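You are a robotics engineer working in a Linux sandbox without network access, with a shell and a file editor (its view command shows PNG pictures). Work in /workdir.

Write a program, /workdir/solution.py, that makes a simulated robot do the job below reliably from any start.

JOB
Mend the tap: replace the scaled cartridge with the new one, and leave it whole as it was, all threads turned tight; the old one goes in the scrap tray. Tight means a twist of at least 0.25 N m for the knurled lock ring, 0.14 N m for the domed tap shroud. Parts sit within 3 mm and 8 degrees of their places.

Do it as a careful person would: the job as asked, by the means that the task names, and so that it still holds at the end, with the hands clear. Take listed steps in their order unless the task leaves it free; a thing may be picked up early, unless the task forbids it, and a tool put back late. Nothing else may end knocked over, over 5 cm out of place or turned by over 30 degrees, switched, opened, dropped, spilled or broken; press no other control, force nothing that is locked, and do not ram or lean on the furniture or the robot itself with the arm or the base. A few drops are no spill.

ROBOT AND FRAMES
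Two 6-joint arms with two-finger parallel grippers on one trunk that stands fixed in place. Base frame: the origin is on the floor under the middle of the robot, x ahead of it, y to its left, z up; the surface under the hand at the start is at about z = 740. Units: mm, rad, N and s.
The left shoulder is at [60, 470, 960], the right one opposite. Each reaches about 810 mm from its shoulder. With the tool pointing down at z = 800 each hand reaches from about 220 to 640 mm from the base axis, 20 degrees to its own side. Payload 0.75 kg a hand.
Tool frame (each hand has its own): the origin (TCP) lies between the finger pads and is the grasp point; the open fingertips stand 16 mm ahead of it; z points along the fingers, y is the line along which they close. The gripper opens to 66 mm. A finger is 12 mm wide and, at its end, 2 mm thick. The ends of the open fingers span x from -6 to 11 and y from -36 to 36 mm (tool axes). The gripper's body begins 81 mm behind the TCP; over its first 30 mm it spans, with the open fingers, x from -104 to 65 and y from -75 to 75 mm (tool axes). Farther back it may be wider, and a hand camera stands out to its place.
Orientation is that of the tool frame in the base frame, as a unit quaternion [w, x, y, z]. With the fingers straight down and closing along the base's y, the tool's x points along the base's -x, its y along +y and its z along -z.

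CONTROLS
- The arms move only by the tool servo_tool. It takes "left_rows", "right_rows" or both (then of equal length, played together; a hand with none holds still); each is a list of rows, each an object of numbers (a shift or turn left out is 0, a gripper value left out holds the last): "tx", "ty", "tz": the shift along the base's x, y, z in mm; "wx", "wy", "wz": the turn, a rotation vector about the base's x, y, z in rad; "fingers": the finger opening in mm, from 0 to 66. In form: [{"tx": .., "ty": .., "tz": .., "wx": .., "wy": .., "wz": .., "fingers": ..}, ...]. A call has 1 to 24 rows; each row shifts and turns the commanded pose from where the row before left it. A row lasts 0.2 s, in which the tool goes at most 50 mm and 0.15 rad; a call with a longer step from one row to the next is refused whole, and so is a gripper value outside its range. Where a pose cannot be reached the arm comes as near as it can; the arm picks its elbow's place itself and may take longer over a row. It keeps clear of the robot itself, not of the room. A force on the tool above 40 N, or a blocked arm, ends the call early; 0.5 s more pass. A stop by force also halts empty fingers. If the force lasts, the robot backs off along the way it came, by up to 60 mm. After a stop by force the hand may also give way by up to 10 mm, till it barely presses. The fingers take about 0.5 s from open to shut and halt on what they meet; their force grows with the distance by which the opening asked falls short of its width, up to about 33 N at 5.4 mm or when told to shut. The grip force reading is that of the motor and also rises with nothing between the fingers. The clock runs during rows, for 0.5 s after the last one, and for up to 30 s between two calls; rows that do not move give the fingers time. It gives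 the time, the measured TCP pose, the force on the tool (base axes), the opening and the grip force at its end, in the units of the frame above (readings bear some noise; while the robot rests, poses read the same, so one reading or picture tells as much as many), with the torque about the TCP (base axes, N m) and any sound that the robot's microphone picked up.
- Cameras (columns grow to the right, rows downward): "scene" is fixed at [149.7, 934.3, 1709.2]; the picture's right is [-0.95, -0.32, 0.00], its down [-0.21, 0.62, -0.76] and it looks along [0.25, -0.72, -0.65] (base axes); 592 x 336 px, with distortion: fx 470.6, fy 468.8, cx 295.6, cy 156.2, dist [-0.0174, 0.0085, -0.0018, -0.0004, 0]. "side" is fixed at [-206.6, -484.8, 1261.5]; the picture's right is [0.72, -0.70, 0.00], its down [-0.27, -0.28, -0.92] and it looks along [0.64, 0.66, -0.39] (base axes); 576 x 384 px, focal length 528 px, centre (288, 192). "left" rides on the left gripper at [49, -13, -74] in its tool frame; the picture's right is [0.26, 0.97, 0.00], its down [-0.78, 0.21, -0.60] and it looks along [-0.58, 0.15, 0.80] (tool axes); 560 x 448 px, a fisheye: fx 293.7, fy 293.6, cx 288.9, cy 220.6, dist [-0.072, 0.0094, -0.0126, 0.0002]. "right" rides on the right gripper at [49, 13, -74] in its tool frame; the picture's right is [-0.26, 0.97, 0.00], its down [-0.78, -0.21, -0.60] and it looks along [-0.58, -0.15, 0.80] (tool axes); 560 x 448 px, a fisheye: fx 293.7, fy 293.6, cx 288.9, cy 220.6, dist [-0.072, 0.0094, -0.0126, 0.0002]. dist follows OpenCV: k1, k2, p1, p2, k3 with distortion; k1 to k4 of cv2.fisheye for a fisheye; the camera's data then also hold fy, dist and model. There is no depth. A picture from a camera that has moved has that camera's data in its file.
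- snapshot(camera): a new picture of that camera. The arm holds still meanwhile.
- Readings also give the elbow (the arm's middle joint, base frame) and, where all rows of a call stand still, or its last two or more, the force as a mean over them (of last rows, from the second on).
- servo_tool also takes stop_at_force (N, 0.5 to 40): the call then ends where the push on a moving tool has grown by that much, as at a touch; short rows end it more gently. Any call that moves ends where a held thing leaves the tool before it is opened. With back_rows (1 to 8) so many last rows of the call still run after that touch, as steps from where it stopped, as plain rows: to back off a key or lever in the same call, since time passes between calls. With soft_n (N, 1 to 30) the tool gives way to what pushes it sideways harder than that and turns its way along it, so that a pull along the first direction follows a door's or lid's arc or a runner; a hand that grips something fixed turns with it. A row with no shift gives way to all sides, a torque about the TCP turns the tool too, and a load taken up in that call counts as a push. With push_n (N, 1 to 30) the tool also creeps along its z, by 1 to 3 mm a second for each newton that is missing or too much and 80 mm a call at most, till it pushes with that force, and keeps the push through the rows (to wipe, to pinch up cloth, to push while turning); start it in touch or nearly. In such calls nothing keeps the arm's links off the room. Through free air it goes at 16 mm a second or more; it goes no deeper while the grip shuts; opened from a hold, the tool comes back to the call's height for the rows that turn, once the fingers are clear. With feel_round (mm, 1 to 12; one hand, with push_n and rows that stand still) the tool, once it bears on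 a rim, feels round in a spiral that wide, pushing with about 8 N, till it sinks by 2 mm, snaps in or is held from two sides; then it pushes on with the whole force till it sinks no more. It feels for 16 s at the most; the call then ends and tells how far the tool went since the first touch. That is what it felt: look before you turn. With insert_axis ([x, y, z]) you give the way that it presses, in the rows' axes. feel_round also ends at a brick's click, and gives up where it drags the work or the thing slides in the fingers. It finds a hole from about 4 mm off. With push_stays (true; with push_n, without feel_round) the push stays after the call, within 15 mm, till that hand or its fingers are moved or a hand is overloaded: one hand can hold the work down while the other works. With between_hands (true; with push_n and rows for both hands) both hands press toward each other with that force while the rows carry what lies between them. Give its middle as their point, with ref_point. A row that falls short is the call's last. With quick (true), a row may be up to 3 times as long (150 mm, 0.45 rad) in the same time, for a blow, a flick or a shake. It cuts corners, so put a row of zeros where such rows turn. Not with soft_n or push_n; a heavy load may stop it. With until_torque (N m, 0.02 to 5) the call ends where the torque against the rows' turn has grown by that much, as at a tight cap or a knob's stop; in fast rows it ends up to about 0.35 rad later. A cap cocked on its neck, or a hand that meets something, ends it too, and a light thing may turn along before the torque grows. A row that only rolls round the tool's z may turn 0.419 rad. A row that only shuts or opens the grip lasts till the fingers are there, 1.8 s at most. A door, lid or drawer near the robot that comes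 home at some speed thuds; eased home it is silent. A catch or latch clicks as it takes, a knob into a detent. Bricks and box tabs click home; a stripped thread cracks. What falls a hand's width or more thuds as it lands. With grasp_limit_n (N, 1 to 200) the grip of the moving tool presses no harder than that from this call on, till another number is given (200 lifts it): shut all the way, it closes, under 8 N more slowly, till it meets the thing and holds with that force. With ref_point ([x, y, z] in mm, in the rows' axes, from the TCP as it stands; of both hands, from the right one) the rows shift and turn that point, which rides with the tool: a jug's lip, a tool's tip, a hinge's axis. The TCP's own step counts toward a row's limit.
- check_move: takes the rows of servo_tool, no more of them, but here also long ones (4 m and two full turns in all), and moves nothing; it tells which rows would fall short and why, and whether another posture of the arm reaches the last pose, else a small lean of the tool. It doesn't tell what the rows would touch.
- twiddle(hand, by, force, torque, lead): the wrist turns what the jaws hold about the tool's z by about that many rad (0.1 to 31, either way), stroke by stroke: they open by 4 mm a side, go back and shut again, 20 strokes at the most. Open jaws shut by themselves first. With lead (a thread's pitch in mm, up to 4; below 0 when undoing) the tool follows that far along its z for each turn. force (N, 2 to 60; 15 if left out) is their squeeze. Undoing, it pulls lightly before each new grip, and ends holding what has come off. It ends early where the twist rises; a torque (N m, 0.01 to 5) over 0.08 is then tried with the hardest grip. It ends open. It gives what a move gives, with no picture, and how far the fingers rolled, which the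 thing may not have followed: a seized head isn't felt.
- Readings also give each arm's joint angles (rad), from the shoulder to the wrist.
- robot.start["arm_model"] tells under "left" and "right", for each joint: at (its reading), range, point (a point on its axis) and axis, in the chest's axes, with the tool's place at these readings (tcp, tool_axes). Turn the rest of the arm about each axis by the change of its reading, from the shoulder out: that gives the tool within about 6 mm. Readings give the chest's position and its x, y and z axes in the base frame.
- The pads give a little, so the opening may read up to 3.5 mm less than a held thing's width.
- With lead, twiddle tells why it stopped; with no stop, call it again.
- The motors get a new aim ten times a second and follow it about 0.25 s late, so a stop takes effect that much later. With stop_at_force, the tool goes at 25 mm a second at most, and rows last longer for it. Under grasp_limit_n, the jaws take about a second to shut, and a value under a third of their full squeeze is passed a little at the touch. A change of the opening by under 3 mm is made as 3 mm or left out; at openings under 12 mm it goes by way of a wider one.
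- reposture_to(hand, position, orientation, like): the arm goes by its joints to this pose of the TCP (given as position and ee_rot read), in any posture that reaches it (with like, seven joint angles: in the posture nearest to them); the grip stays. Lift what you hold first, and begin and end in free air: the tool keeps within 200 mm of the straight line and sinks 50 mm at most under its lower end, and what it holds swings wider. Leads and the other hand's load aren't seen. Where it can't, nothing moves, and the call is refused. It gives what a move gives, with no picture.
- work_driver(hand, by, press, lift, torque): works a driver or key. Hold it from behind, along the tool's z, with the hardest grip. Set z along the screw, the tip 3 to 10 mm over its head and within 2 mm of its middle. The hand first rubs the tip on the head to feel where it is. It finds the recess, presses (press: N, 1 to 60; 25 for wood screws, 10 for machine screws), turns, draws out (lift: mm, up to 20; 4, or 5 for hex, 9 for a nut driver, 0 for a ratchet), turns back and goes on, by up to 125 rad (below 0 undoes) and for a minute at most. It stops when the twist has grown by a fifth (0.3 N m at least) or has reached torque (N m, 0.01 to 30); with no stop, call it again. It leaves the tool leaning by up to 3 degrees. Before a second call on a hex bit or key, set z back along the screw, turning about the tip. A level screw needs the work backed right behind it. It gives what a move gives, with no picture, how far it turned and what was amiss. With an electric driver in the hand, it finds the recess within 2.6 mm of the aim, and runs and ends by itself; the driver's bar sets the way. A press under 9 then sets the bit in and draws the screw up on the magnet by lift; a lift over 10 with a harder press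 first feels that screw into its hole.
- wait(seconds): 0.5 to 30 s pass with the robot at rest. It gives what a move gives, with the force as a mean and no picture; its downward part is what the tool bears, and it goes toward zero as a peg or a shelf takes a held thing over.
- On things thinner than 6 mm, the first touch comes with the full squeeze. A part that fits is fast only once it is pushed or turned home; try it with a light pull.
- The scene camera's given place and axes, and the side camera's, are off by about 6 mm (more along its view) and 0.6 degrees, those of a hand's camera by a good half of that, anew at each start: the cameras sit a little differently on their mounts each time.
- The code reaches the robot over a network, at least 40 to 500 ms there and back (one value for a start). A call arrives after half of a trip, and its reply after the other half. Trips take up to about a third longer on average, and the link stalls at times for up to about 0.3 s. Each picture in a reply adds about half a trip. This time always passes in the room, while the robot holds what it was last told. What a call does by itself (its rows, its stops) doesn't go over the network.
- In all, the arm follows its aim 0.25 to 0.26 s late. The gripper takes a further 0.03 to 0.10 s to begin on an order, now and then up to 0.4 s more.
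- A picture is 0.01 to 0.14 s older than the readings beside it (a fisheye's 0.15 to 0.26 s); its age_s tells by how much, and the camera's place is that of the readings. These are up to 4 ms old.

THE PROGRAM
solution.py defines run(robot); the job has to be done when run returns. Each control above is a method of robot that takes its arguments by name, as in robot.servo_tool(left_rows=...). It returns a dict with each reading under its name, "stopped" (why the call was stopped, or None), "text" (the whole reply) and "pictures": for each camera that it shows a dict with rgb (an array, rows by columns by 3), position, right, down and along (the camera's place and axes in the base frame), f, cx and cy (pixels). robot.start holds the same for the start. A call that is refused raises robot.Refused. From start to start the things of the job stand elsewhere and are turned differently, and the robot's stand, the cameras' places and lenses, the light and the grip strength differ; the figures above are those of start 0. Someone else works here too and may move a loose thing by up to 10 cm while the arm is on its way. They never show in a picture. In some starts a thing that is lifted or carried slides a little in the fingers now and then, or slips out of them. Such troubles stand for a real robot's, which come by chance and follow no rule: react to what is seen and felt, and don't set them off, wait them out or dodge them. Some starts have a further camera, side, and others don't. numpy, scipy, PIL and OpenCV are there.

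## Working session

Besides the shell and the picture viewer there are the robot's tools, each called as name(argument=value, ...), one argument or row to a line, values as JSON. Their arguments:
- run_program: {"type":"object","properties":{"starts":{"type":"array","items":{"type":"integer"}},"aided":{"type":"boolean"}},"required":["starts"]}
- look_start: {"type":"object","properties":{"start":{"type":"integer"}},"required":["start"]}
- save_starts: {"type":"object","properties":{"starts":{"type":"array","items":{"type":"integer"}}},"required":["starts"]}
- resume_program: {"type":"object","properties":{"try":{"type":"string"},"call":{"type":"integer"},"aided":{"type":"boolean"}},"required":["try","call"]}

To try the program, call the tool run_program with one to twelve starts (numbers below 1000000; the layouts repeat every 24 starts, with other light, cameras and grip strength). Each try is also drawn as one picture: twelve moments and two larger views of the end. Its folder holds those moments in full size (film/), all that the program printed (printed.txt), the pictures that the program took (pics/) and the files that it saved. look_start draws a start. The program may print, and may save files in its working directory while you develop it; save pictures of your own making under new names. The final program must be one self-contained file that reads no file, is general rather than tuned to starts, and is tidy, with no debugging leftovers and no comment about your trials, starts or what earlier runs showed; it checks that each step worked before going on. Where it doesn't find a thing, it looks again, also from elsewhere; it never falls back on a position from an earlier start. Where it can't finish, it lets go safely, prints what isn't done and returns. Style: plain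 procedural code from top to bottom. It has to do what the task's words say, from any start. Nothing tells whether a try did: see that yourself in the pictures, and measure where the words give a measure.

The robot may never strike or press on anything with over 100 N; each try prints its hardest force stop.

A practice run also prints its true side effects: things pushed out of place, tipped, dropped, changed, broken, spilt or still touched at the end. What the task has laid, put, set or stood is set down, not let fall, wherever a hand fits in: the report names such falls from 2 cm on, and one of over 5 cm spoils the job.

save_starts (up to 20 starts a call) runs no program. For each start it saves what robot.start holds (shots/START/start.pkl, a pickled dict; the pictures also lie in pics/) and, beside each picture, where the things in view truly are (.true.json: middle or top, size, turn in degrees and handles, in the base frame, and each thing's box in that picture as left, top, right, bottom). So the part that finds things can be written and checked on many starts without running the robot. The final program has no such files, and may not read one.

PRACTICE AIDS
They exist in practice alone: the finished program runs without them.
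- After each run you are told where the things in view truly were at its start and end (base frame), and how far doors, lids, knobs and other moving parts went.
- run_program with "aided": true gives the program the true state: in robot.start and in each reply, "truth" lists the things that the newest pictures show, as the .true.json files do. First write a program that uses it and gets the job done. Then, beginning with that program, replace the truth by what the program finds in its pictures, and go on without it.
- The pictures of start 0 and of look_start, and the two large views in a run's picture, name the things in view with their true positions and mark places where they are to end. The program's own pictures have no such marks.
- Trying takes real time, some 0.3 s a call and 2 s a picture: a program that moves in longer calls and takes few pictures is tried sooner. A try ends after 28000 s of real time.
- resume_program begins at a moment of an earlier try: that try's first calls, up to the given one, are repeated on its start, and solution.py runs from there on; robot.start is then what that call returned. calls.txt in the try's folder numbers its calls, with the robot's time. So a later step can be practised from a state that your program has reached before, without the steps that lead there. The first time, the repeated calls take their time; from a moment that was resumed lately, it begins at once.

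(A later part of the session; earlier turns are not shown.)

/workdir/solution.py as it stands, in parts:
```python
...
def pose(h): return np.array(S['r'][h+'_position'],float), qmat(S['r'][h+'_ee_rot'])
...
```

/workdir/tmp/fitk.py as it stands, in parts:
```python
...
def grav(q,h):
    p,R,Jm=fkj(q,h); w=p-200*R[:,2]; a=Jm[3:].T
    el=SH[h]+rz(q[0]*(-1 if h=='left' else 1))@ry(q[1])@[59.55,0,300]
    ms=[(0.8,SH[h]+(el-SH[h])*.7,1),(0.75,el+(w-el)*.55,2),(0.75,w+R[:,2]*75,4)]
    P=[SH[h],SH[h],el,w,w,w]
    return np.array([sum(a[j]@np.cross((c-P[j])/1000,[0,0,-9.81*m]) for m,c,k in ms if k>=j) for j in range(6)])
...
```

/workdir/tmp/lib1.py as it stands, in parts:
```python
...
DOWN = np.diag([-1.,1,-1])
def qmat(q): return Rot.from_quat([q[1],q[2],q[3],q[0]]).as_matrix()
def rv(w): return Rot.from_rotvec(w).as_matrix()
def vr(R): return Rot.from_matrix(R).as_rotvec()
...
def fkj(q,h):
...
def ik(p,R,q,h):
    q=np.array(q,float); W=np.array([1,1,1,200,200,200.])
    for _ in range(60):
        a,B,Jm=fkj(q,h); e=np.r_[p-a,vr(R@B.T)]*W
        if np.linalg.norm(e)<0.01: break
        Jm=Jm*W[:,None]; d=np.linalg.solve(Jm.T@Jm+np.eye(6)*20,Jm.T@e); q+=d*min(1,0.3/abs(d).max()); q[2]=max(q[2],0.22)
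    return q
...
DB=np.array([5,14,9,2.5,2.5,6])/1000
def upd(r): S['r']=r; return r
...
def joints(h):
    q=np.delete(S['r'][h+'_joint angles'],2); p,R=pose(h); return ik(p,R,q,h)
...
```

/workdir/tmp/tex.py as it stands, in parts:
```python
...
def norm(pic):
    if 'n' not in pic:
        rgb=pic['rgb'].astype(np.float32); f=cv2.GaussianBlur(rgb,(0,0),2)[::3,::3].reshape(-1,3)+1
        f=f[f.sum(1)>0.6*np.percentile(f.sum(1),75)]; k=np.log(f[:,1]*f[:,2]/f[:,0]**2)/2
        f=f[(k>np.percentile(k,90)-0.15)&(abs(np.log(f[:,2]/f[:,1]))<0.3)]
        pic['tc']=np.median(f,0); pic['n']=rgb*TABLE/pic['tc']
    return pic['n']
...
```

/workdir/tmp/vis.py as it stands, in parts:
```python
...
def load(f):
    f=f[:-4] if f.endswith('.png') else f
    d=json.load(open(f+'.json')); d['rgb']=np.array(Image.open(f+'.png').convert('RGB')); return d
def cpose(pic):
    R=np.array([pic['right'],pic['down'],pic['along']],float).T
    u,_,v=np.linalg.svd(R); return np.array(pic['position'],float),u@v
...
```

```bash
cd /workdir/tmp; cat > sag.py <<'E'
from fitk import *
M={'left':[],'right':[]}
for i in range(40):
    s=pickle.load(open(f'../shots/{i}/start.pkl','rb'))
    for h in M:
        c,C=cpose(s['pictures'][h]); R=qmat(s[h+'_ee_rot']); p=s['pictures'][h]
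        M[h].append(np.r_[(c-s[h+'_position'])@R,vr(R.T@C)*1000,p['f'],p['cx'],p['cy'],p['rgb'].shape[:2],s['arm_model'][h]['point'][1]])
for h in M: print(h,np.mean(M[h],0),'\n',np.std(M[h],0))
np.set_printoptions(precision=1)
for st in (0,6,11,12):
  L=pickle.load(open(f'../runs/006_start{st}/log.pkl','rb')); h='left'; D=[]; dp=np.zeros(3); Rc=DOWN
  for n,k,r in L[1:]:
    if n!='servo_tool' or h+'_rows' not in k: continue
    for w in k[h+'_rows']:
        dp=dp+[w.get(a,0) for a in('tx','ty','tz')]; Rc=rv([w.get(a,0) for a in('wx','wy','wz')])@Rc
    upd(r); q=joints(h); D.append((dp,Rc,q,grav(q,h),'short' in r['text']))
  p0=np.array(L[0][2][h+'_position']); Q=np.array([d[2] for d in D]); G=np.array([d[3] for d in D])
  def res(z,ret=False):
    C=np.array([ik(p0+z[:3]+d[0],d[1],d[2],h) for d in D]) if ret or 'C' not in keep else None
    if C is not None: keep['C']=C;keep['z']=z[:3].copy();keep['J']=np.array([np.linalg.inv(fkj(c,h)[2])[:,:3] for c in C])
    C=keep['C']+keep['J']@(z[:3]-keep['z']); A=C+z[3:9]*G/1000+z[15:21]/1000; y=Q[0].copy(); out=[]
    for a,q in zip(A,Q):
        y=np.clip(y,a-z[9:15]/1000,a+z[9:15]/1000); out.append((y-q)*1000); y=q
    return np.r_[np.ravel(out),z[15:21]*.3,z[3:9]*.1]
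  keep={}; z=np.r_[0,0,0,np.zeros(6),DB*1000,np.zeros(6)]
  for _ in range(2):
    res(z,True); s=least_squares(res,z,loss='soft_l1',f_scale=2); z=s.x
  print(st,'dp',z[:3],'k',z[3:9],'d',z[9:15],'c',z[15:],'rms',1.48*np.median(abs(s.fun[:-12].reshape(-1,6)),0),sum(d[4] for d in D),G.mean(0))
E
python3 sag.py
```

```text
left [  48.6   -12.89  -73.92 -544.36 -418.87 1263.54  293.7   288.9   220.6   448.    560.     60.    470.      0.  ] 
 [0.18 0.16 0.13 0.99 1.2  1.09 0.   0.   0.   0.   0.   0.   0.   0.  ]
right [  48.78   12.91  -73.72 -448.64 -582.25 1759.48  293.7   288.9   220.6   448.    560.     60.   -470.      0.  ] 
 [0.72 0.78 0.24 1.16 1.4  1.07 0.   0.   0.   0.   0.   0.   0.   0.  ]
0 dp [-0.8  2.5  6.1] k [  0.    6.5  -4.3 -94.1 -13.9  -0. ] d [ 6.5 19.2 13.5  2.6  4.7  5.6] c [  2.1 -24.8  20.1   1.2   2.5  -1.7] rms [1.  1.7 5.4 3.3 6.2 3.9] 1 [ 0.   7.2  3.2 -0.   0.   0. ]
6 dp [ 0.4  0.4 -2. ] k [ -0.    4.5 -13.   -4.3  10.6  -0. ] d [ 6.  16.8 10.2  2.6 12.9  5.6] c [  0.2 -17.8  34.6  -1.2  16.3  -0.2] rms [0.9 1.6 6.  2.7 7.3 3.7] 1 [0.  6.9 3.2 0.  0.  0. ]
11 dp [0.5 3.4 5.8] k [  0.    4.8 -11.8  -7.  -55.3  -0. ] d [ 6.3 19.5 21.5  2.6 22.6 32.2] c [  4.9 -23.7  46.9  -0.5  -7.   29.2] rms [0.9 2.5 9.  3.1 7.4 4.8] 3 [ 0.   6.9  3.2 -0.   0.   0. ]
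12 dp [2.9 4.8 4.5] k [  0.    6.6 -13.6 -67.8  -8.5   0. ] d [ 7.  15.8 11.2  2.8 38.7  8. ] c [ 12.6 -29.5  47.5   1.1 -26.9   8.1] rms [0.8 1.6 6.3 3.7 7.4 3.3] 2 [0.  6.9 3.2 0.  0.  0. ]
```

```bash
mkdir -p /workdir/src; cd /workdir/src; cat > a_arm.py <<'E'
"""Mend the mixer tap: strip it, swap the cartridge, and build it up again.

Lengths are in mm and angles in rad. Poses are true ones: the program first
measures the errors of the arm and its camera against the pattern of the table.
"""
from types import SimpleNamespace

import cv2
import numpy as np
from scipy.ndimage import map_coordinates
from scipy.optimize import least_squares
from scipy.spatial.transform import Rotation

# ---------------------------------------------------------------- the robot
TABLE = 740.0
UP = np.array([0.0, 0.0, 1.0])
DOWN = np.diag([-1.0, 1.0, -1.0])
LINKS = np.array([[0, 0, 0], [59.55, 0, 300], [300, 0, 0], [0, 0, 0], [0, 0, 0], [199.8, 0, 0]])
JOINT_LOW = np.array([-3.0, -1.7, 0.42, -3.0, -1.75, -2.95])
JOINT_HIGH = np.array([3.0, 1.19, 3.0, 3.0, 2.1, 2.95])
DEAD_BAND = np.array([5.5, 15.0, 9.0, 1.5, 2.0, 5.0]) / 1000   # friction holds a joint this far from its aim
TIP = 16.0                                                     # fingertips ahead of the TCP
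PAD_X = 3.0                                                    # middle of the pads, along the tool's x
OPEN = 66.0

S = SimpleNamespace()   # all that is known in this run


class Trouble(Exception):
    """A step that could not be done."""


def turn(vector):
    return cv2.Rodrigues(np.asarray(vector, float))[0]


def turn_vector(matrix):
    return Rotation.from_matrix(matrix).as_rotvec()


def about_z(angle):
    return turn(UP * angle)


def wrap(angle, period=2 * np.pi):
    return (angle + period / 2) % period - period / 2


def at(xy, z):
    return np.array([xy[0], xy[1], z], float)


def heading(angle):
    return np.array([np.cos(angle), np.sin(angle), 0.0])


def bearing(vector):
    return np.arctan2(vector[1], vector[0])


def apart(a, b):
    return np.hypot(a[0] - b[0], a[1] - b[1])


# ---------------------------------------------------------------- kinematics
def forward(hand, q):
    """Tool position, tool axes and Jacobian of the ideal arm."""
    side = -1 if hand == "left" else 1
    axes = np.array([[0, 0, side], [0, 1, 0], [0, 1, 0], [side, 0, 0], [0, 1, 0], [side, 0, 0]])
    p, R, points, directions = S.shoulder[hand], np.eye(3), [], []
    for axis, link, angle in zip(axes, LINKS, q - np.array([0, 0, np.pi / 2, 0, 0, 0])):
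        points.append(p)
        directions.append(R @ axis)
        R = R @ turn(axis * angle)
        p = p + R @ link
    jacobian = np.r_[np.cross(directions, p - np.array(points)).T, np.transpose(directions)]
    return p, R @ np.array([[0, 0, 1], [0, 1, 0], [-1, 0, 0]]), jacobian


def inverse(hand, p, R, q):
    """Joint angles of the ideal arm for a pose, near q."""
    q, weight = np.array(q, float), np.array([1, 1, 1, 200, 200, 200])
    for _ in range(60):
        here, axes, jacobian = forward(hand, q)
        error = np.r_[p - here, turn_vector(R @ axes.T)] * weight
        if np.linalg.norm(error) < 0.01:
            break
        jacobian = jacobian * weight[:, None]
        step = np.linalg.solve(jacobian.T @ jacobian + 20 * np.eye(6), jacobian.T @ error)
        q += step * min(1, 0.3 / (abs(step).max() + 1e-9))
        q[2] = max(q[2], 0.22)
    return q


def read_pose(hand):
    w, x, y, z = S.reading[hand + "_ee_rot"]
    return np.array(S.reading[hand + "_position"], float), Rotation.from_quat([x, y, z, w]).as_matrix()


def joints(hand):
    return inverse(hand, *read_pose(hand), np.delete(S.reading[hand + "_joint angles"], 2))


def true_pose(hand, q, errors):
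    """The errors: six joint offsets, the camera's shift and turn, the shoulder's shift and turn (mm, mrad)."""
    p, R, _ = forward(hand, q + errors[:6] / 1000)
    lean, shoulder = turn(errors[15:] / 1000), S.shoulder[hand]
    return shoulder + errors[12:15] + lean @ (p - shoulder), lean @ R


def tool(hand):
    return true_pose(hand, joints(hand), S.errors[hand])


def joints_for(hand, p, R, near):
    """The joint readings at which the tool truly has this pose."""
    errors, shoulder = S.errors[hand], S.shoulder[hand]
    lean, offsets = turn(errors[15:] / 1000).T, errors[:6] / 1000
    return inverse(hand, shoulder + lean @ (p - shoulder - errors[12:15]), lean @ R, near + offsets) - offsets


def outward(hand, xy):
    return bearing(at(xy, 0) - S.shoulder[hand])


def hand_axes(hand, xy, roll=0.0, lean=0.0):
    """Fingers down, rolled from the plane of the arm and leaning away from the shoulder."""
    return about_z(outward(hand, xy)) @ turn([0, -lean, 0]) @ about_z(roll) @ DOWN


def posture(hand, p, R):
    """The joint readings for a pose with the elbow up and the forearm unrolled."""
    side = -1 if hand == "left" else 1
    out = outward(hand, p - 200 * R[:, 2])
    roll = wrap(np.arctan2(R[1, 1], R[0, 1]) - np.pi / 2 - out)
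    return joints_for(hand, p, R, np.array([side * out, 0.6, 1.1, 0, 1.3, -side * roll]))


def reachable(hand, p, R):
    q = posture(hand, p, R)
    inside = np.all(q > JOINT_LOW) and np.all(q < JOINT_HIGH) and q[4] > 0.2
    return bool(inside and np.linalg.norm(true_pose(hand, q, S.errors[hand])[0] - p) < 0.5)


# ---------------------------------------------------------------- motion
def servo(hand, rows, **options):
    for first in range(0, len(rows), 24):
        S.reading = S.robot.servo_tool(**{hand + "_rows": rows[first:first + 24]}, **options)
        if S.reading["stopped"]:
            break
    return S.reading["stopped"]


def row(shift, spin=(0, 0, 0)):
    return dict(zip(("tx", "ty", "tz", "wx", "wy", "wz"), map(float, (*shift, *spin))))


def aim_pose(hand, q, slack):
    """The pose that has to be commanded for the joints to rest at q under their weight."""
    radius = 306 * np.sin(q[1] + 0.196) + 300 * np.sin(q[1] + q[2])
    sag = np.array([0, 0.07 * (radius - 200), 0, 0, 10, 0]) / 1000
    return forward(hand, q + slack - sag)[:2]


def follow(hand, path, rest=1, **options):
    """Lead the joints along a path, a row for each point, taking up their dead bands as they reverse."""
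    q, slack = joints(hand), S.slack[hand]
    first, aims = q, [aim_pose(hand, q, slack)]
    for index, ahead in enumerate(path):
        moving = abs(ahead - q) * len(path) > 0.0004
        wanted = np.where(moving, DEAD_BAND * np.sign(ahead - q), slack * 0.7 ** (1 / len(path)))
        if index == 0 and len(path) > 1:
            aims.append(aim_pose(hand, q, wanted))
        q, slack = ahead, wanted
        aims.append(aim_pose(hand, q, slack))
    rows = []
    for (p0, R0), (p1, R1) in zip(aims, aims[1:]):
        shift, spin = p1 - p0, turn_vector(R1 @ R0.T)
        pieces = int(max(np.linalg.norm(shift) / 49, np.linalg.norm(spin) / 0.148)) + 1
        rows += [row(shift / pieces, spin / pieces)] * pieces
    stopped = servo(hand, rows + [{}] * rest, **options)
    lag = np.clip(q + slack - joints(hand), -DEAD_BAND, DEAD_BAND)
    S.slack[hand] = np.zeros(6) if stopped else np.where(abs(q - first) > 0.06, slack, lag)
    return stopped


def move(hand, p, R=None, step=35.0, rest=1, **options):
    """Go straight to a pose, by at most so many mm in a row, turning the way that the wrist allows."""
    q = joints(hand)
    p0, R0 = true_pose(hand, q, S.errors[hand])
    R = R0 if R is None else R
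    roll = wrap(bearing(R[:, 1]) - bearing(R0[:, 1]))
    if abs(roll) > 1.0:
        goal = posture(hand, p, R)
        side = -1 if hand == "left" else 1
        expected = side * ((goal[0] - q[0]) - (goal[5] - q[5]))
        roll = expected + wrap(roll - expected)
    lean = turn_vector(R @ (about_z(roll) @ R0).T)
    count = int(max(np.linalg.norm(p - p0) / step, (abs(roll) + np.linalg.norm(lean)) / 0.135)) + 1
    path = []
    for part in np.arange(1, count + 1) / count:
        q = joints_for(hand, p0 + part * (p - p0), turn(part * lean) @ about_z(part * roll) @ R0, q)
        path.append(q)
    return follow(hand, path, rest, **options)


def pose_error(hand, p, R):
    here, axes = tool(hand)
    return np.r_[p - here, turn_vector(R @ axes.T)]


def trim(hand, p, R, across=0.6, along=1.0, angle=0.016, tries=10):
    """Close in on a pose in free air; the wrist, which sticks least, makes the finest steps."""
    weight = np.array([1, 1, 0.5, 30, 30, 30])
    for _ in range(tries):
        error = pose_error(hand, p, R)
        if np.hypot(*error[:2]) < across and abs(error[2]) < along and np.linalg.norm(error[3:]) < angle:
            return True
        q = joints(hand)
        jacobian = forward(hand, q)[2]
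        for used in ([3, 4, 5], [2, 3, 4, 5], [0, 2, 3, 4, 5], [0, 1, 2, 3, 4, 5]):
            step = np.zeros(6)
            step[used] = np.linalg.lstsq(jacobian[:, used] * weight[:, None], error * weight, rcond=0.004)[0]
            left = error - jacobian @ step
            if abs(left[2]) < 0.7 * along and np.linalg.norm(left[3:]) < 0.7 * angle:
                break
        follow(hand, [q + 0.85 * step])
    return False


def set_fingers(hand, opening, **options):
    servo(hand, [{"fingers": float(np.clip(opening, 0, OPEN))}, {}], **options)
    return S.reading[hand + "_grip_width"]


E
cat > b_cam.py <<'E'
# ---------------------------------------------------------------- cameras
TABLE_COLOUR = np.float32([100, 145, 150])
CHART_ORIGIN = np.array([160, -380])     # the chart of the table's pattern has one pixel a mm
CHART_SIZE = (600, 980)
ERROR_SPREAD = np.r_[20, 15, 15, 50, 40, 50, [4] * 3, [7] * 3, [5] * 3, 8, 8, 1]


def given_pose(picture):
    u, _, v = np.linalg.svd(np.array([picture["right"], picture["down"], picture["along"]], float).T)
    return np.array(picture["position"], float), u @ v


def camera_pose(hand, q, errors):
    p, R = true_pose(hand, q, errors)
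    offset, axes = S.mount[hand]
    return p + R @ (offset + errors[6:9]), R @ turn(errors[9:12] / 1000) @ axes


def lens(picture, points):
    """Pixels of points that are given in the camera's axes."""
    x, y, z = np.moveaxis(np.asarray(points, float), -1, 0)
    k = picture.get("dist", np.zeros(5))
    if picture.get("model") == "fisheye":
        radius = np.hypot(x, y) + 1e-9
        angle = np.minimum(np.arctan2(radius, z), 1.3)
        scale = angle * np.polyval([k[3], k[2], k[1], k[0], 1], angle ** 2) / radius
    else:
        z = np.maximum(z, 1)
        scale = np.polyval([k[1], k[0], 1], np.minimum((x * x + y * y) / z ** 2, 2)) / z
    return np.stack([picture["f"] * x * scale + picture["cx"],
                     picture.get("fy", picture["f"]) * y * scale + picture["cy"]], -1)


def project(view, points):
    return lens(view.picture, (np.asarray(points, float) - view.p) @ view.R)


def sample(image, pixels, outside=0.0):
    """Values of an image at a two-dimensional array of pixels."""
    pixels = pixels.astype(np.float32)
    return cv2.remap(image, pixels[..., 0], pixels[..., 1], cv2.INTER_LINEAR, borderValue=(outside,) * 3)


def blur(image, sigma):
    return cv2.GaussianBlur(image.astype(np.float32), (0, 0), sigma)


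def make_view(picture, p, R):
    """A picture with its pose; the colours are scaled so that the table always looks the same."""
    rgb = picture["rgb"].astype(np.float32)
    pixels = blur(rgb, 2)[::3, ::3].reshape(-1, 3) + 1
    pixels = pixels[pixels.sum(1) > 0.6 * np.percentile(pixels.sum(1), 75)]
    pixels = pixels[abs(np.log(pixels[:, 2] / pixels[:, 1])) < 0.25]
    teal = np.log(pixels[:, 1] * pixels[:, 2] / pixels[:, 0] ** 2) / 2
    rgb *= TABLE_COLOUR / np.median(pixels[teal > np.percentile(teal, 90) - 0.15], 0)
    r, g, b = np.moveaxis(np.log((blur(rgb, 1.5) + 3) / (TABLE_COLOUR + 3)), -1, 0)
    other = (abs(r - (g + b) / 2) > 0.2) | (abs(b - g) > 0.1) | (g < -0.6) | (g > 0.4)
    _, labels, stats, _ = cv2.connectedComponentsWithStats(other.astype(np.uint8))
    bare = (~other | (stats[:, 4] < 80)[labels]).astype(np.float32)
    return SimpleNamespace(picture=picture, p=p, R=R, rgb=rgb, bare=bare)


def snap(hand):
    picture = S.robot.snapshot(camera=hand)["pictures"][hand]
    p, R = given_pose(picture)
    if hand not in S.mount:
        tcp, axes = read_pose(hand)
        S.mount[hand] = ((p - tcp) @ axes, axes.T @ R)
    offset, axes = S.mount[hand]
    q = inverse(hand, p - R @ axes.T @ offset, R @ axes.T, joints(hand))
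    view = make_view(picture, *camera_pose(hand, q, S.errors[hand]))
    view.hand, view.q, view.opening = hand, q, S.reading[hand + "_grip_width"]
    return view


# ---------------------------------------------------------------- the table's pattern as a ruler
def table_pixels(view):
    """For each cell of the chart its pixel in the view, and how finely the view resolves it."""
    cells = np.stack(np.meshgrid(*(np.arange(0, n, 4) + 1.5 for n in CHART_SIZE), indexing="ij"), -1) + CHART_ORIGIN
    local = (np.dstack([cells, np.full(cells.shape[:2], TABLE)]) - view.p) @ view.R
    distance = np.linalg.norm(local, axis=2)
    grain = distance ** 2 / (view.p[2] - TABLE) / view.picture["f"]
    fineness = (local[..., 2] > 0.5 * distance) * (grain < 2.4) / (0.6 + grain ** 2)
    return (cv2.resize(a.astype(np.float32), CHART_SIZE[::-1]) for a in (lens(view.picture, local), fineness))


def table_pattern(view):
    """The mottling of the bare table as seen from above, and a weight for each cell."""
    pixels, fineness = table_pixels(view)
    inner = cv2.erode(view.bare, np.ones((7, 7)), borderType=cv2.BORDER_CONSTANT, borderValue=0)
    mask = ((sample(inner, pixels) > 0.9) & (fineness > 0.05)).astype(np.float32)
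    grey = sample(blur(np.log(view.rgb @ np.float32([0.5, 0.3, 0.2]) + 5), 0.5), pixels) * mask
    fine, broad = (blur(grey, sigma) / (blur(mask, sigma) + 1e-4) for sigma in (1.2, 5))
    return np.clip(fine - broad, -0.05, 0.08) * mask, fineness * mask


def match_patterns(first, second, reach, half=16, spacing=20):
    """Pairs of table points at which two patterns show the same patch."""
    shared = cv2.blur(((first[1] > 0) & (second[1] > 0)).astype(np.float32), (2 * half + 1,) * 2)
    wide, pairs = half + reach, []
    for i, j in np.argwhere(shared[wide:-wide:spacing, wide:-wide:spacing] > 0.93) * spacing + wide:
        score = cv2.matchTemplate(second[0][i - wide:i + wide + 1, j - wide:j + wide + 1],
                                  first[0][i - half:i + half + 1, j - half:j + half + 1], cv2.TM_CCOEFF_NORMED)
        a, b = np.unravel_index(score.argmax(), score.shape)
        if score[a, b] < 0.5 or not (0 < a < 2 * reach and 0 < b < 2 * reach):
            continue
        shift = [k - reach + (s[2] - s[0]) / (2 * (2 * s[1] - s[0] - s[2]) + 1e-9)
                 for k, s in ((a, score[a - 1:a + 2, b]), (b, score[a, b - 1:b + 2]))]
        pairs.append([[i, j], [i + shift[0], j + shift[1]]])
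    pairs = np.reshape(pairs, (-1, 2, 2)) + CHART_ORIGIN
    return np.dstack([pairs, np.full((len(pairs), 2), TABLE)])


def on_table(p, R, rays):
    rays = rays @ R.T
    return (p + rays * (TABLE - p[2]) / rays[:, 2:])[:, :2]


def robust_fit(misfit, prior, start, scales):
    """Least squares in which misfits beyond a scale, which shrinks from round to round, count little."""
    x = np.array(start, float)
    for scale in scales:
        r = np.r_[misfit(x), prior(x)]
        slopes = np.array([np.r_[misfit(x + step), prior(x + step)] - r for step in np.eye(len(x)) * 1e-3]).T * 1e3
        weight = 1 / (1 + (r / scale) ** 2)
        weight[len(r) - len(prior(x)):] = 1
        x -= np.linalg.solve(slopes.T @ (slopes * weight[:, None]) + 1e-9 * np.eye(len(x)), slopes.T @ (weight * r))
    return x


def tie_views(view, others, reach):
    """Lines of sight to the same table points, between a view and those that overlap it most."""
    pattern = table_pattern(view)
    patterns = [table_pattern(other) for other in others]
    overlap = [((pattern[1] > 0) & (second[1] > 0)).sum() for second in patterns]
    ties = []
    for k in np.argsort(overlap)[::-1][:4]:
        pairs = match_patterns(pattern, patterns[k], reach, spacing=28)
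        other = others[k]
        ties.append((view, other, (pairs[:, 0] - view.p) @ view.R, (pairs[:, 1] - other.p) @ other.R))
    return ties


def finger_edges(hand, views):
    """Lines of sight to the end edges of the open fingers, each with the side that it belongs to."""
    grey = blur(np.percentile([view.rgb.mean(2) for view in views], 60, axis=0), 0.8)
    offset, axes = S.mount[hand]
    errors, found = S.errors[hand], []
    offset, axes = offset + errors[6:9], turn(errors[9:12] / 1000) @ axes
    for side in (-1, 1):
        x, y = np.meshgrid(np.linspace(1.5, 5.5, 5), side * np.arange(29, 38, 0.05), indexing="ij")
        rays = (np.dstack([x, y, np.full(x.shape, TIP)]) - offset) @ axes
        profile = sample(grey, lens(views[0].picture, rays)).mean(0)
        fall = np.clip(profile[:-8] - profile[8:], 0, None)
        fall = np.clip(fall - 0.6 * fall.max(), 0, None)
        found.append((side, rays[2, 4 + int(round(fall @ np.arange(len(fall)) / (fall.sum() + 1e-9)))]))
    return found


def fit_errors(hand, views, ties, edges, scales):
    """Find the arm's errors from the table points that its views share. Returns the share of them that agree."""
    def misfit(errors):
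        poses = {id(view): camera_pose(hand, view.q, errors) for view in views}
        gaps = [on_table(*poses[id(a)], rays_a) - on_table(*poses.get(id(b), (b.p, b.R)), rays_b)
                for a, b, rays_a, rays_b in ties]
        return np.concatenate(gaps).ravel()

    def prior(errors):
        offset, axes = S.mount[hand][0] + errors[6:9], turn(errors[9:12] / 1000) @ S.mount[hand][1]
        gaps = [offset[1] + (axes @ ray)[1] * (TIP - offset[2]) / (axes @ ray)[2] - side * views[0].opening / 2
                for side, ray in edges]
        return np.r_[1.5 * errors / ERROR_SPREAD, 6 * np.array(gaps)]

    S.errors[hand] = robust_fit(misfit, prior, S.errors[hand], scales)
    for view in views:
        view.p, view.R = camera_pose(hand, view.q, S.errors[hand])
    return np.mean(abs(misfit(S.errors[hand])) < 0.8)


def survey(hand, poses):
    """Take pictures from these poses and refine the arm's errors with each."""
    views = [view for view in S.views if view.hand == hand]
    for p, R in poses:
        move(hand, p, R, rest=3)
        view = snap(hand)
        if S.views:
            S.ties[hand] += tie_views(view, S.views, 26)
        S.views.append(view)
        views.append(view)
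        if len(S.views) > 1:
            fit_errors(hand, views, S.ties[hand], [], (10, 5, 3, 1.5, 1))


def finish_survey(hand):
    """Match all of an arm's views closely, bring in its fingertips, and draw the chart."""
    views = [view for view in S.views if view.hand == hand]
    for reach in (8, 4):
        S.ties[hand] = [tie for view in views for tie in tie_views(view, [v for v in S.views if v is not view], reach)]
        agreeing = fit_errors(hand, views, S.ties[hand], finger_edges(hand, views), (2, 1, 0.5, 0.5))
    count = sum(len(tie[2]) for tie in S.ties[hand])
    if agreeing < 0.7 or count < 100:
        raise Trouble("the %s arm could not be measured against the table" % hand)
    for view in views:
        add_to_chart(view)
    return agreeing, count


def add_to_chart(view):
    pattern, weight = table_pattern(view)
    total = S.chart[1] + weight
    S.chart = ((S.chart[0] * S.chart[1] + pattern * weight) / (total + 1e-9), total)


def look(hand):
    """A new picture from the hand, its pose refined against the chart."""
    view = snap(hand)
    pairs = match_patterns(table_pattern(view), S.chart, 7, spacing=14)
    view.drift = np.zeros(6)
    if len(pairs) >= 8:
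        rays = (pairs[:, 0] - view.p) @ view.R
        view.drift = robust_fit(
            lambda x: (on_table(view.p + x[:3], turn(x[3:] / 1000) @ view.R, rays) - pairs[:, 1, :2]).ravel(),
            lambda x: x * [1, 1, 1, 0.3, 0.3, 0.3], np.zeros(6), (3, 1, 0.5, 0.5))
        view.p, view.R = view.p + view.drift[:3], turn(view.drift[3:] / 1000) @ view.R
    return view


def begin(robot):
    S.robot, S.reading = robot, robot.start
    hands = ("left", "right")
    chest = np.array(robot.start["chest position"], float).round()
    S.shoulder = {hand: chest + robot.start["arm_model"][hand]["point"][1] for hand in hands}
    S.errors = {hand: np.zeros(18) for hand in hands}
    S.slack = {hand: np.zeros(6) for hand in hands}
    S.ties = {hand: [] for hand in hands}
    S.mount, S.views = {}, []
    S.chart = (np.zeros(CHART_SIZE, np.float32), np.zeros(CHART_SIZE, np.float32))


E
cat > dev.py <<'E'
# ---- development helpers
import pickle, os, time
np.set_printoptions(suppress=True,precision=2,linewidth=200)
LOG=[]; VIEWS=[]
class Rec:
    def __init__(s,robot,n0=0):
        s.r=robot; s.start=robot.start; s.Refused=robot.Refused; s.n=n0; s.truth={}
    def __getattr__(s,n):
        def f(**k):
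            r=getattr(s.r,n)(**k); s.n+=1
            LOG.append((s.n,n,k,{a:b for a,b in r.items() if a!='pictures'}))
            for t in r.get('truth',[]) or []:
                if 'centre' in t: s.truth[t['name']]=t
            return r
        return f
def slim(v):
    d=dict(vars(v)); d.pop('rgb',None); d.pop('bare',None); d['picture']=dict(d['picture']); return d
def fat(d):
    v=make_view(d['picture'],d['p'],d['R']); vars(v).update(d); return v
_look=look
def look(hand,tag=''):
    v=_look(hand); v.tag=tag; v.n=S.robot.n; v.tool=tool(hand); v.truth=dict(S.robot.truth); VIEWS.append(slim(v)); return v
def checkpoint(name):
    d={k:v for k,v in vars(S).items() if k not in('robot','views','ties','reading')}
    pickle.dump((S.robot.n,d,[slim(v) for v in S.views]),open('ck_%s.pkl'%name,'wb')); print('CK',name,S.robot.n)
def restore(robot,path):
    n,d,views=pickle.load(open(path,'rb')); vars(S).update(d); S.views=[fat(v) for v in views]; S.ties={'left':[],'right':[]}
    S.robot=Rec(robot,n); S.reading=robot.start
    if 'left_position' not in S.reading: S.reading=S.robot.wait(seconds=0.5)
def dump():
    pickle.dump(LOG,open('log.pkl','wb')); pickle.dump(VIEWS,open('views.pkl','wb'))
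def show(tag,h='left'):
    r=S.reading; p,R=tool(h)
    print('%s #%d'%(tag,S.robot.n),'p',p.round(1),'tilt',np.degrees(R[:2,2]).round(1),'yaw %.1f'%np.degrees(bearing(-R[:,0])),'F',r[h+'_ft_force'],'M',r[h+'_moment'],'w',r[h+'_grip_width'],r[h+'_gripper_force'],r['stopped'] or '',extra(r))
def extra(r):
    return ' | '.join(l for l in r['text'].split('\n') if not l.startswith(('time','left_','right_','chest','left joints','right joints','truth')))[:300]
E
cat > ../build.sh <<'E'
#!/bin/bash
# usage: build.sh experiment.py  (dev build)
cd /workdir/src; cat [a-c]_*.py $(ls [d-z]_*.py 2>/dev/null) dev.py > ../tmp/sol.py; cat ../tmp/sol.py ${1:+../$1} > ../solution.py
E
chmod +x ../build.sh; cat > ../tmp/e1.py <<'E'
def run(robot):
    begin(Rec(robot)); h='left'; t0=time.process_time()
    move('right',np.array([300,-300,1040.]),hand_axes('right',(300,-300)))
    P=lambda x,y,z,roll,lean=0:(np.array([x,y,z],float),hand_axes(h,(x,y),roll,lean))
    survey(h,[P(380,260,1050,0.3),P(380,170,1050,0.3),P(400,70,1030,0.3,0.1),P(430,140,1000,-0.7)]); print(S.errors[h])
    survey(h,[P(470,135,965,-0.5),P(470,135,965,0.7),P(470,135,965,2.0),P(420,330,960,1.0),P(380,380,860,0),P(440,400,860,-1.2,0.25)]); print(S.errors[h])
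    print(finish_survey(h),S.errors[h],time.process_time()-t0)
    move(h,np.array([420,300,980.]),DOWN); move(h,np.array([470,135,980.]),DOWN,rest=2)
    checkpoint('cal')
    for p,R in (P(470,135,950,0.7),P(470,135,950,-0.5),P(470,135,950,2.0),P(330,30,950,0),P(330,30,850,0)):
        move(h,p,R); e=pose_error(h,p,R); n=S.robot.n; ok=trim(h,p,R); v=look(h); print(e*[1,1,1,1e3,1e3,1e3],ok,S.robot.n-n-1,v.drift)
    dump()
E
../build.sh tmp/e1.py
```

```text
(no output)
```

run_program(
  starts=[2,11],
  aided=true,
)

```text
start 2: the program ran to its end; ended at 72 s after 45 calls; force stops 0; side effects: none; picture: runs/007_start2/film.png
truly, at the start (base frame, mm): new cartridge middle [477.0, -20.0, 779.0], turned 154.0 degrees; domed tap shroud middle [470.0, 135.0, 864.0], turned -90.0 degrees; tap lever middle [434.0, 135.0, 902.0], turned -90.0 degrees; scrap tray top [475.0, -140.0, 744.0], turned -90.0 degrees; scrap tray middle [475.0, -140.0, 751.0], turned -90.0 degrees; tap leaflet middle [710.0, 14.0, 873.0], turned -104.0 degrees
truly, at the end (base frame, mm): new cartridge middle [477.0, -20.0, 779.0], turned 154.0 degrees; domed tap shroud middle [470.0, 135.0, 864.0], turned -90.0 degrees; tap lever middle [434.0, 135.0, 902.0], turned -90.0 degrees; scaled cartridge middle [469.0, 135.0, 865.0], turned -90.0 degrees; scrap tray top [475.0, -140.0, 744.0], turned -90.0 degrees; scrap tray middle [475.0, -140.0, 751.0], turned -90.0 degrees; tap leaflet middle [710.0, 14.0, 873.0], turned -104.0 degrees
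[  3.21   2.23  -2.85  22.5  -19.    44.29   6.07  -0.16  -7.27  -1.06   1.75  -1.08   0.     0.     1.17  -3.11   8.28  -0.01]
[ 6.11 -1.76 -8.37 23.28 -9.2  44.19  6.3  -0.11 -5.44 -0.32  0.61 -1.09  0.    0.   -0.95 -1.94  7.64 -0.02]
(np.float64(0.9820250659630607), 3032) [-0.67 -3.32 -7.49 23.49 -9.93 42.37  6.15 -0.52 -4.97 -1.14  1.08 -2.89  0.   -0.   -0.38 -1.89  8.85  0.  ] 9.761175527999999
CK cal 23
[-0.69 -3.45  0.   -0.7   2.77 -7.17] True 2 [-0.02  0.16  0.02 -0.02 -0.22 -0.29]
[-2.77  1.89 -5.28 11.76  0.12 -1.54] True 5 [0.29 0.19 0.06 0.9  0.9  0.16]
[ 1.05 -0.26 -0.42 -0.36 -2.61  5.65] True 1 [-0.03 -0.21 -0.54  1.24 -0.66  1.27]
[-0.24  0.93  0.29  2.4  -0.93 -6.52] True 2 [ 0.28 -0.04 -0.41  0.09 -0.81  0.4 ]
[ -1.16  -3.02   3.02 -10.93  -1.35   1.61] True 2 [ 0.29 -0.2  -0.3   0.51 -0.71  0.63]

start 11: the program ran to its end; ended at 92 s after 52 calls; force stops 0; side effects: none; picture: runs/007_start11/film.png
truly, at the start (base frame, mm): new cartridge middle [325.0, 108.0, 779.0], turned -164.0 degrees; domed tap shroud middle [470.0, 135.0, 864.0], turned -90.0 degrees; tap lever middle [434.0, 135.0, 902.0], turned -90.0 degrees; scrap tray top [475.0, -140.0, 744.0], turned -90.0 degrees; scrap tray middle [475.0, -140.0, 751.0], turned -90.0 degrees
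truly, at the end (base frame, mm): new cartridge middle [325.0, 108.0, 779.0], turned -164.0 degrees; domed tap shroud middle [470.0, 135.0, 864.0], turned -90.0 degrees; tap lever middle [434.0, 135.0, 902.0], turned -90.0 degrees; scrap tray top [475.0, -140.0, 744.0], turned -90.0 degrees; scrap tray middle [475.0, -140.0, 751.0], turned -90.0 degrees
[  0.55  15.58  -5.08 -52.7  -23.91 -67.95  -1.88  -1.14   0.37   2.39  -1.03   1.58   0.     0.    -0.74  -0.61  -4.98  -0.  ]
[  0.62  16.44  -7.86 -50.53 -22.26 -70.23  -1.7   -1.29   3.15   1.53  -1.09   1.64   0.     0.     0.63   1.47  -9.64  -0.  ]
(np.float64(0.8913761467889908), 2725) [  0.87  15.97  -8.02 -50.62 -22.16 -70.25  -1.66  -1.28   3.39   1.65  -1.07   1.83   0.     0.     0.86   1.74  -9.43  -0.  ] 9.500108265
CK cal 23
[ 0.97 -1.14 -0.19 -1.98  3.59  1.88] True 7 [-0.05  0.   -0.21 -0.58  0.46  0.11]
[-2.09 -0.72  1.78 -2.22 -1.77 -1.52] True 5 [ 0.18  0.18 -0.01 -0.36  0.52 -0.16]
[ 0.87 -0.04  1.39  2.12  7.9   6.11] True 3 [-0.39 -0.31 -0.09  0.73 -1.05  0.37]
[ 0.7  -0.33  2.32  0.24  4.17  0.17] True 1 [-0.43  0.14 -0.45 -0.03 -1.04  0.25]
[ 1.57 -0.16  0.27 -2.69  1.77  2.43] True 3 [-0.1  -0.08 -0.46  1.06 -0.21  1.27]
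```

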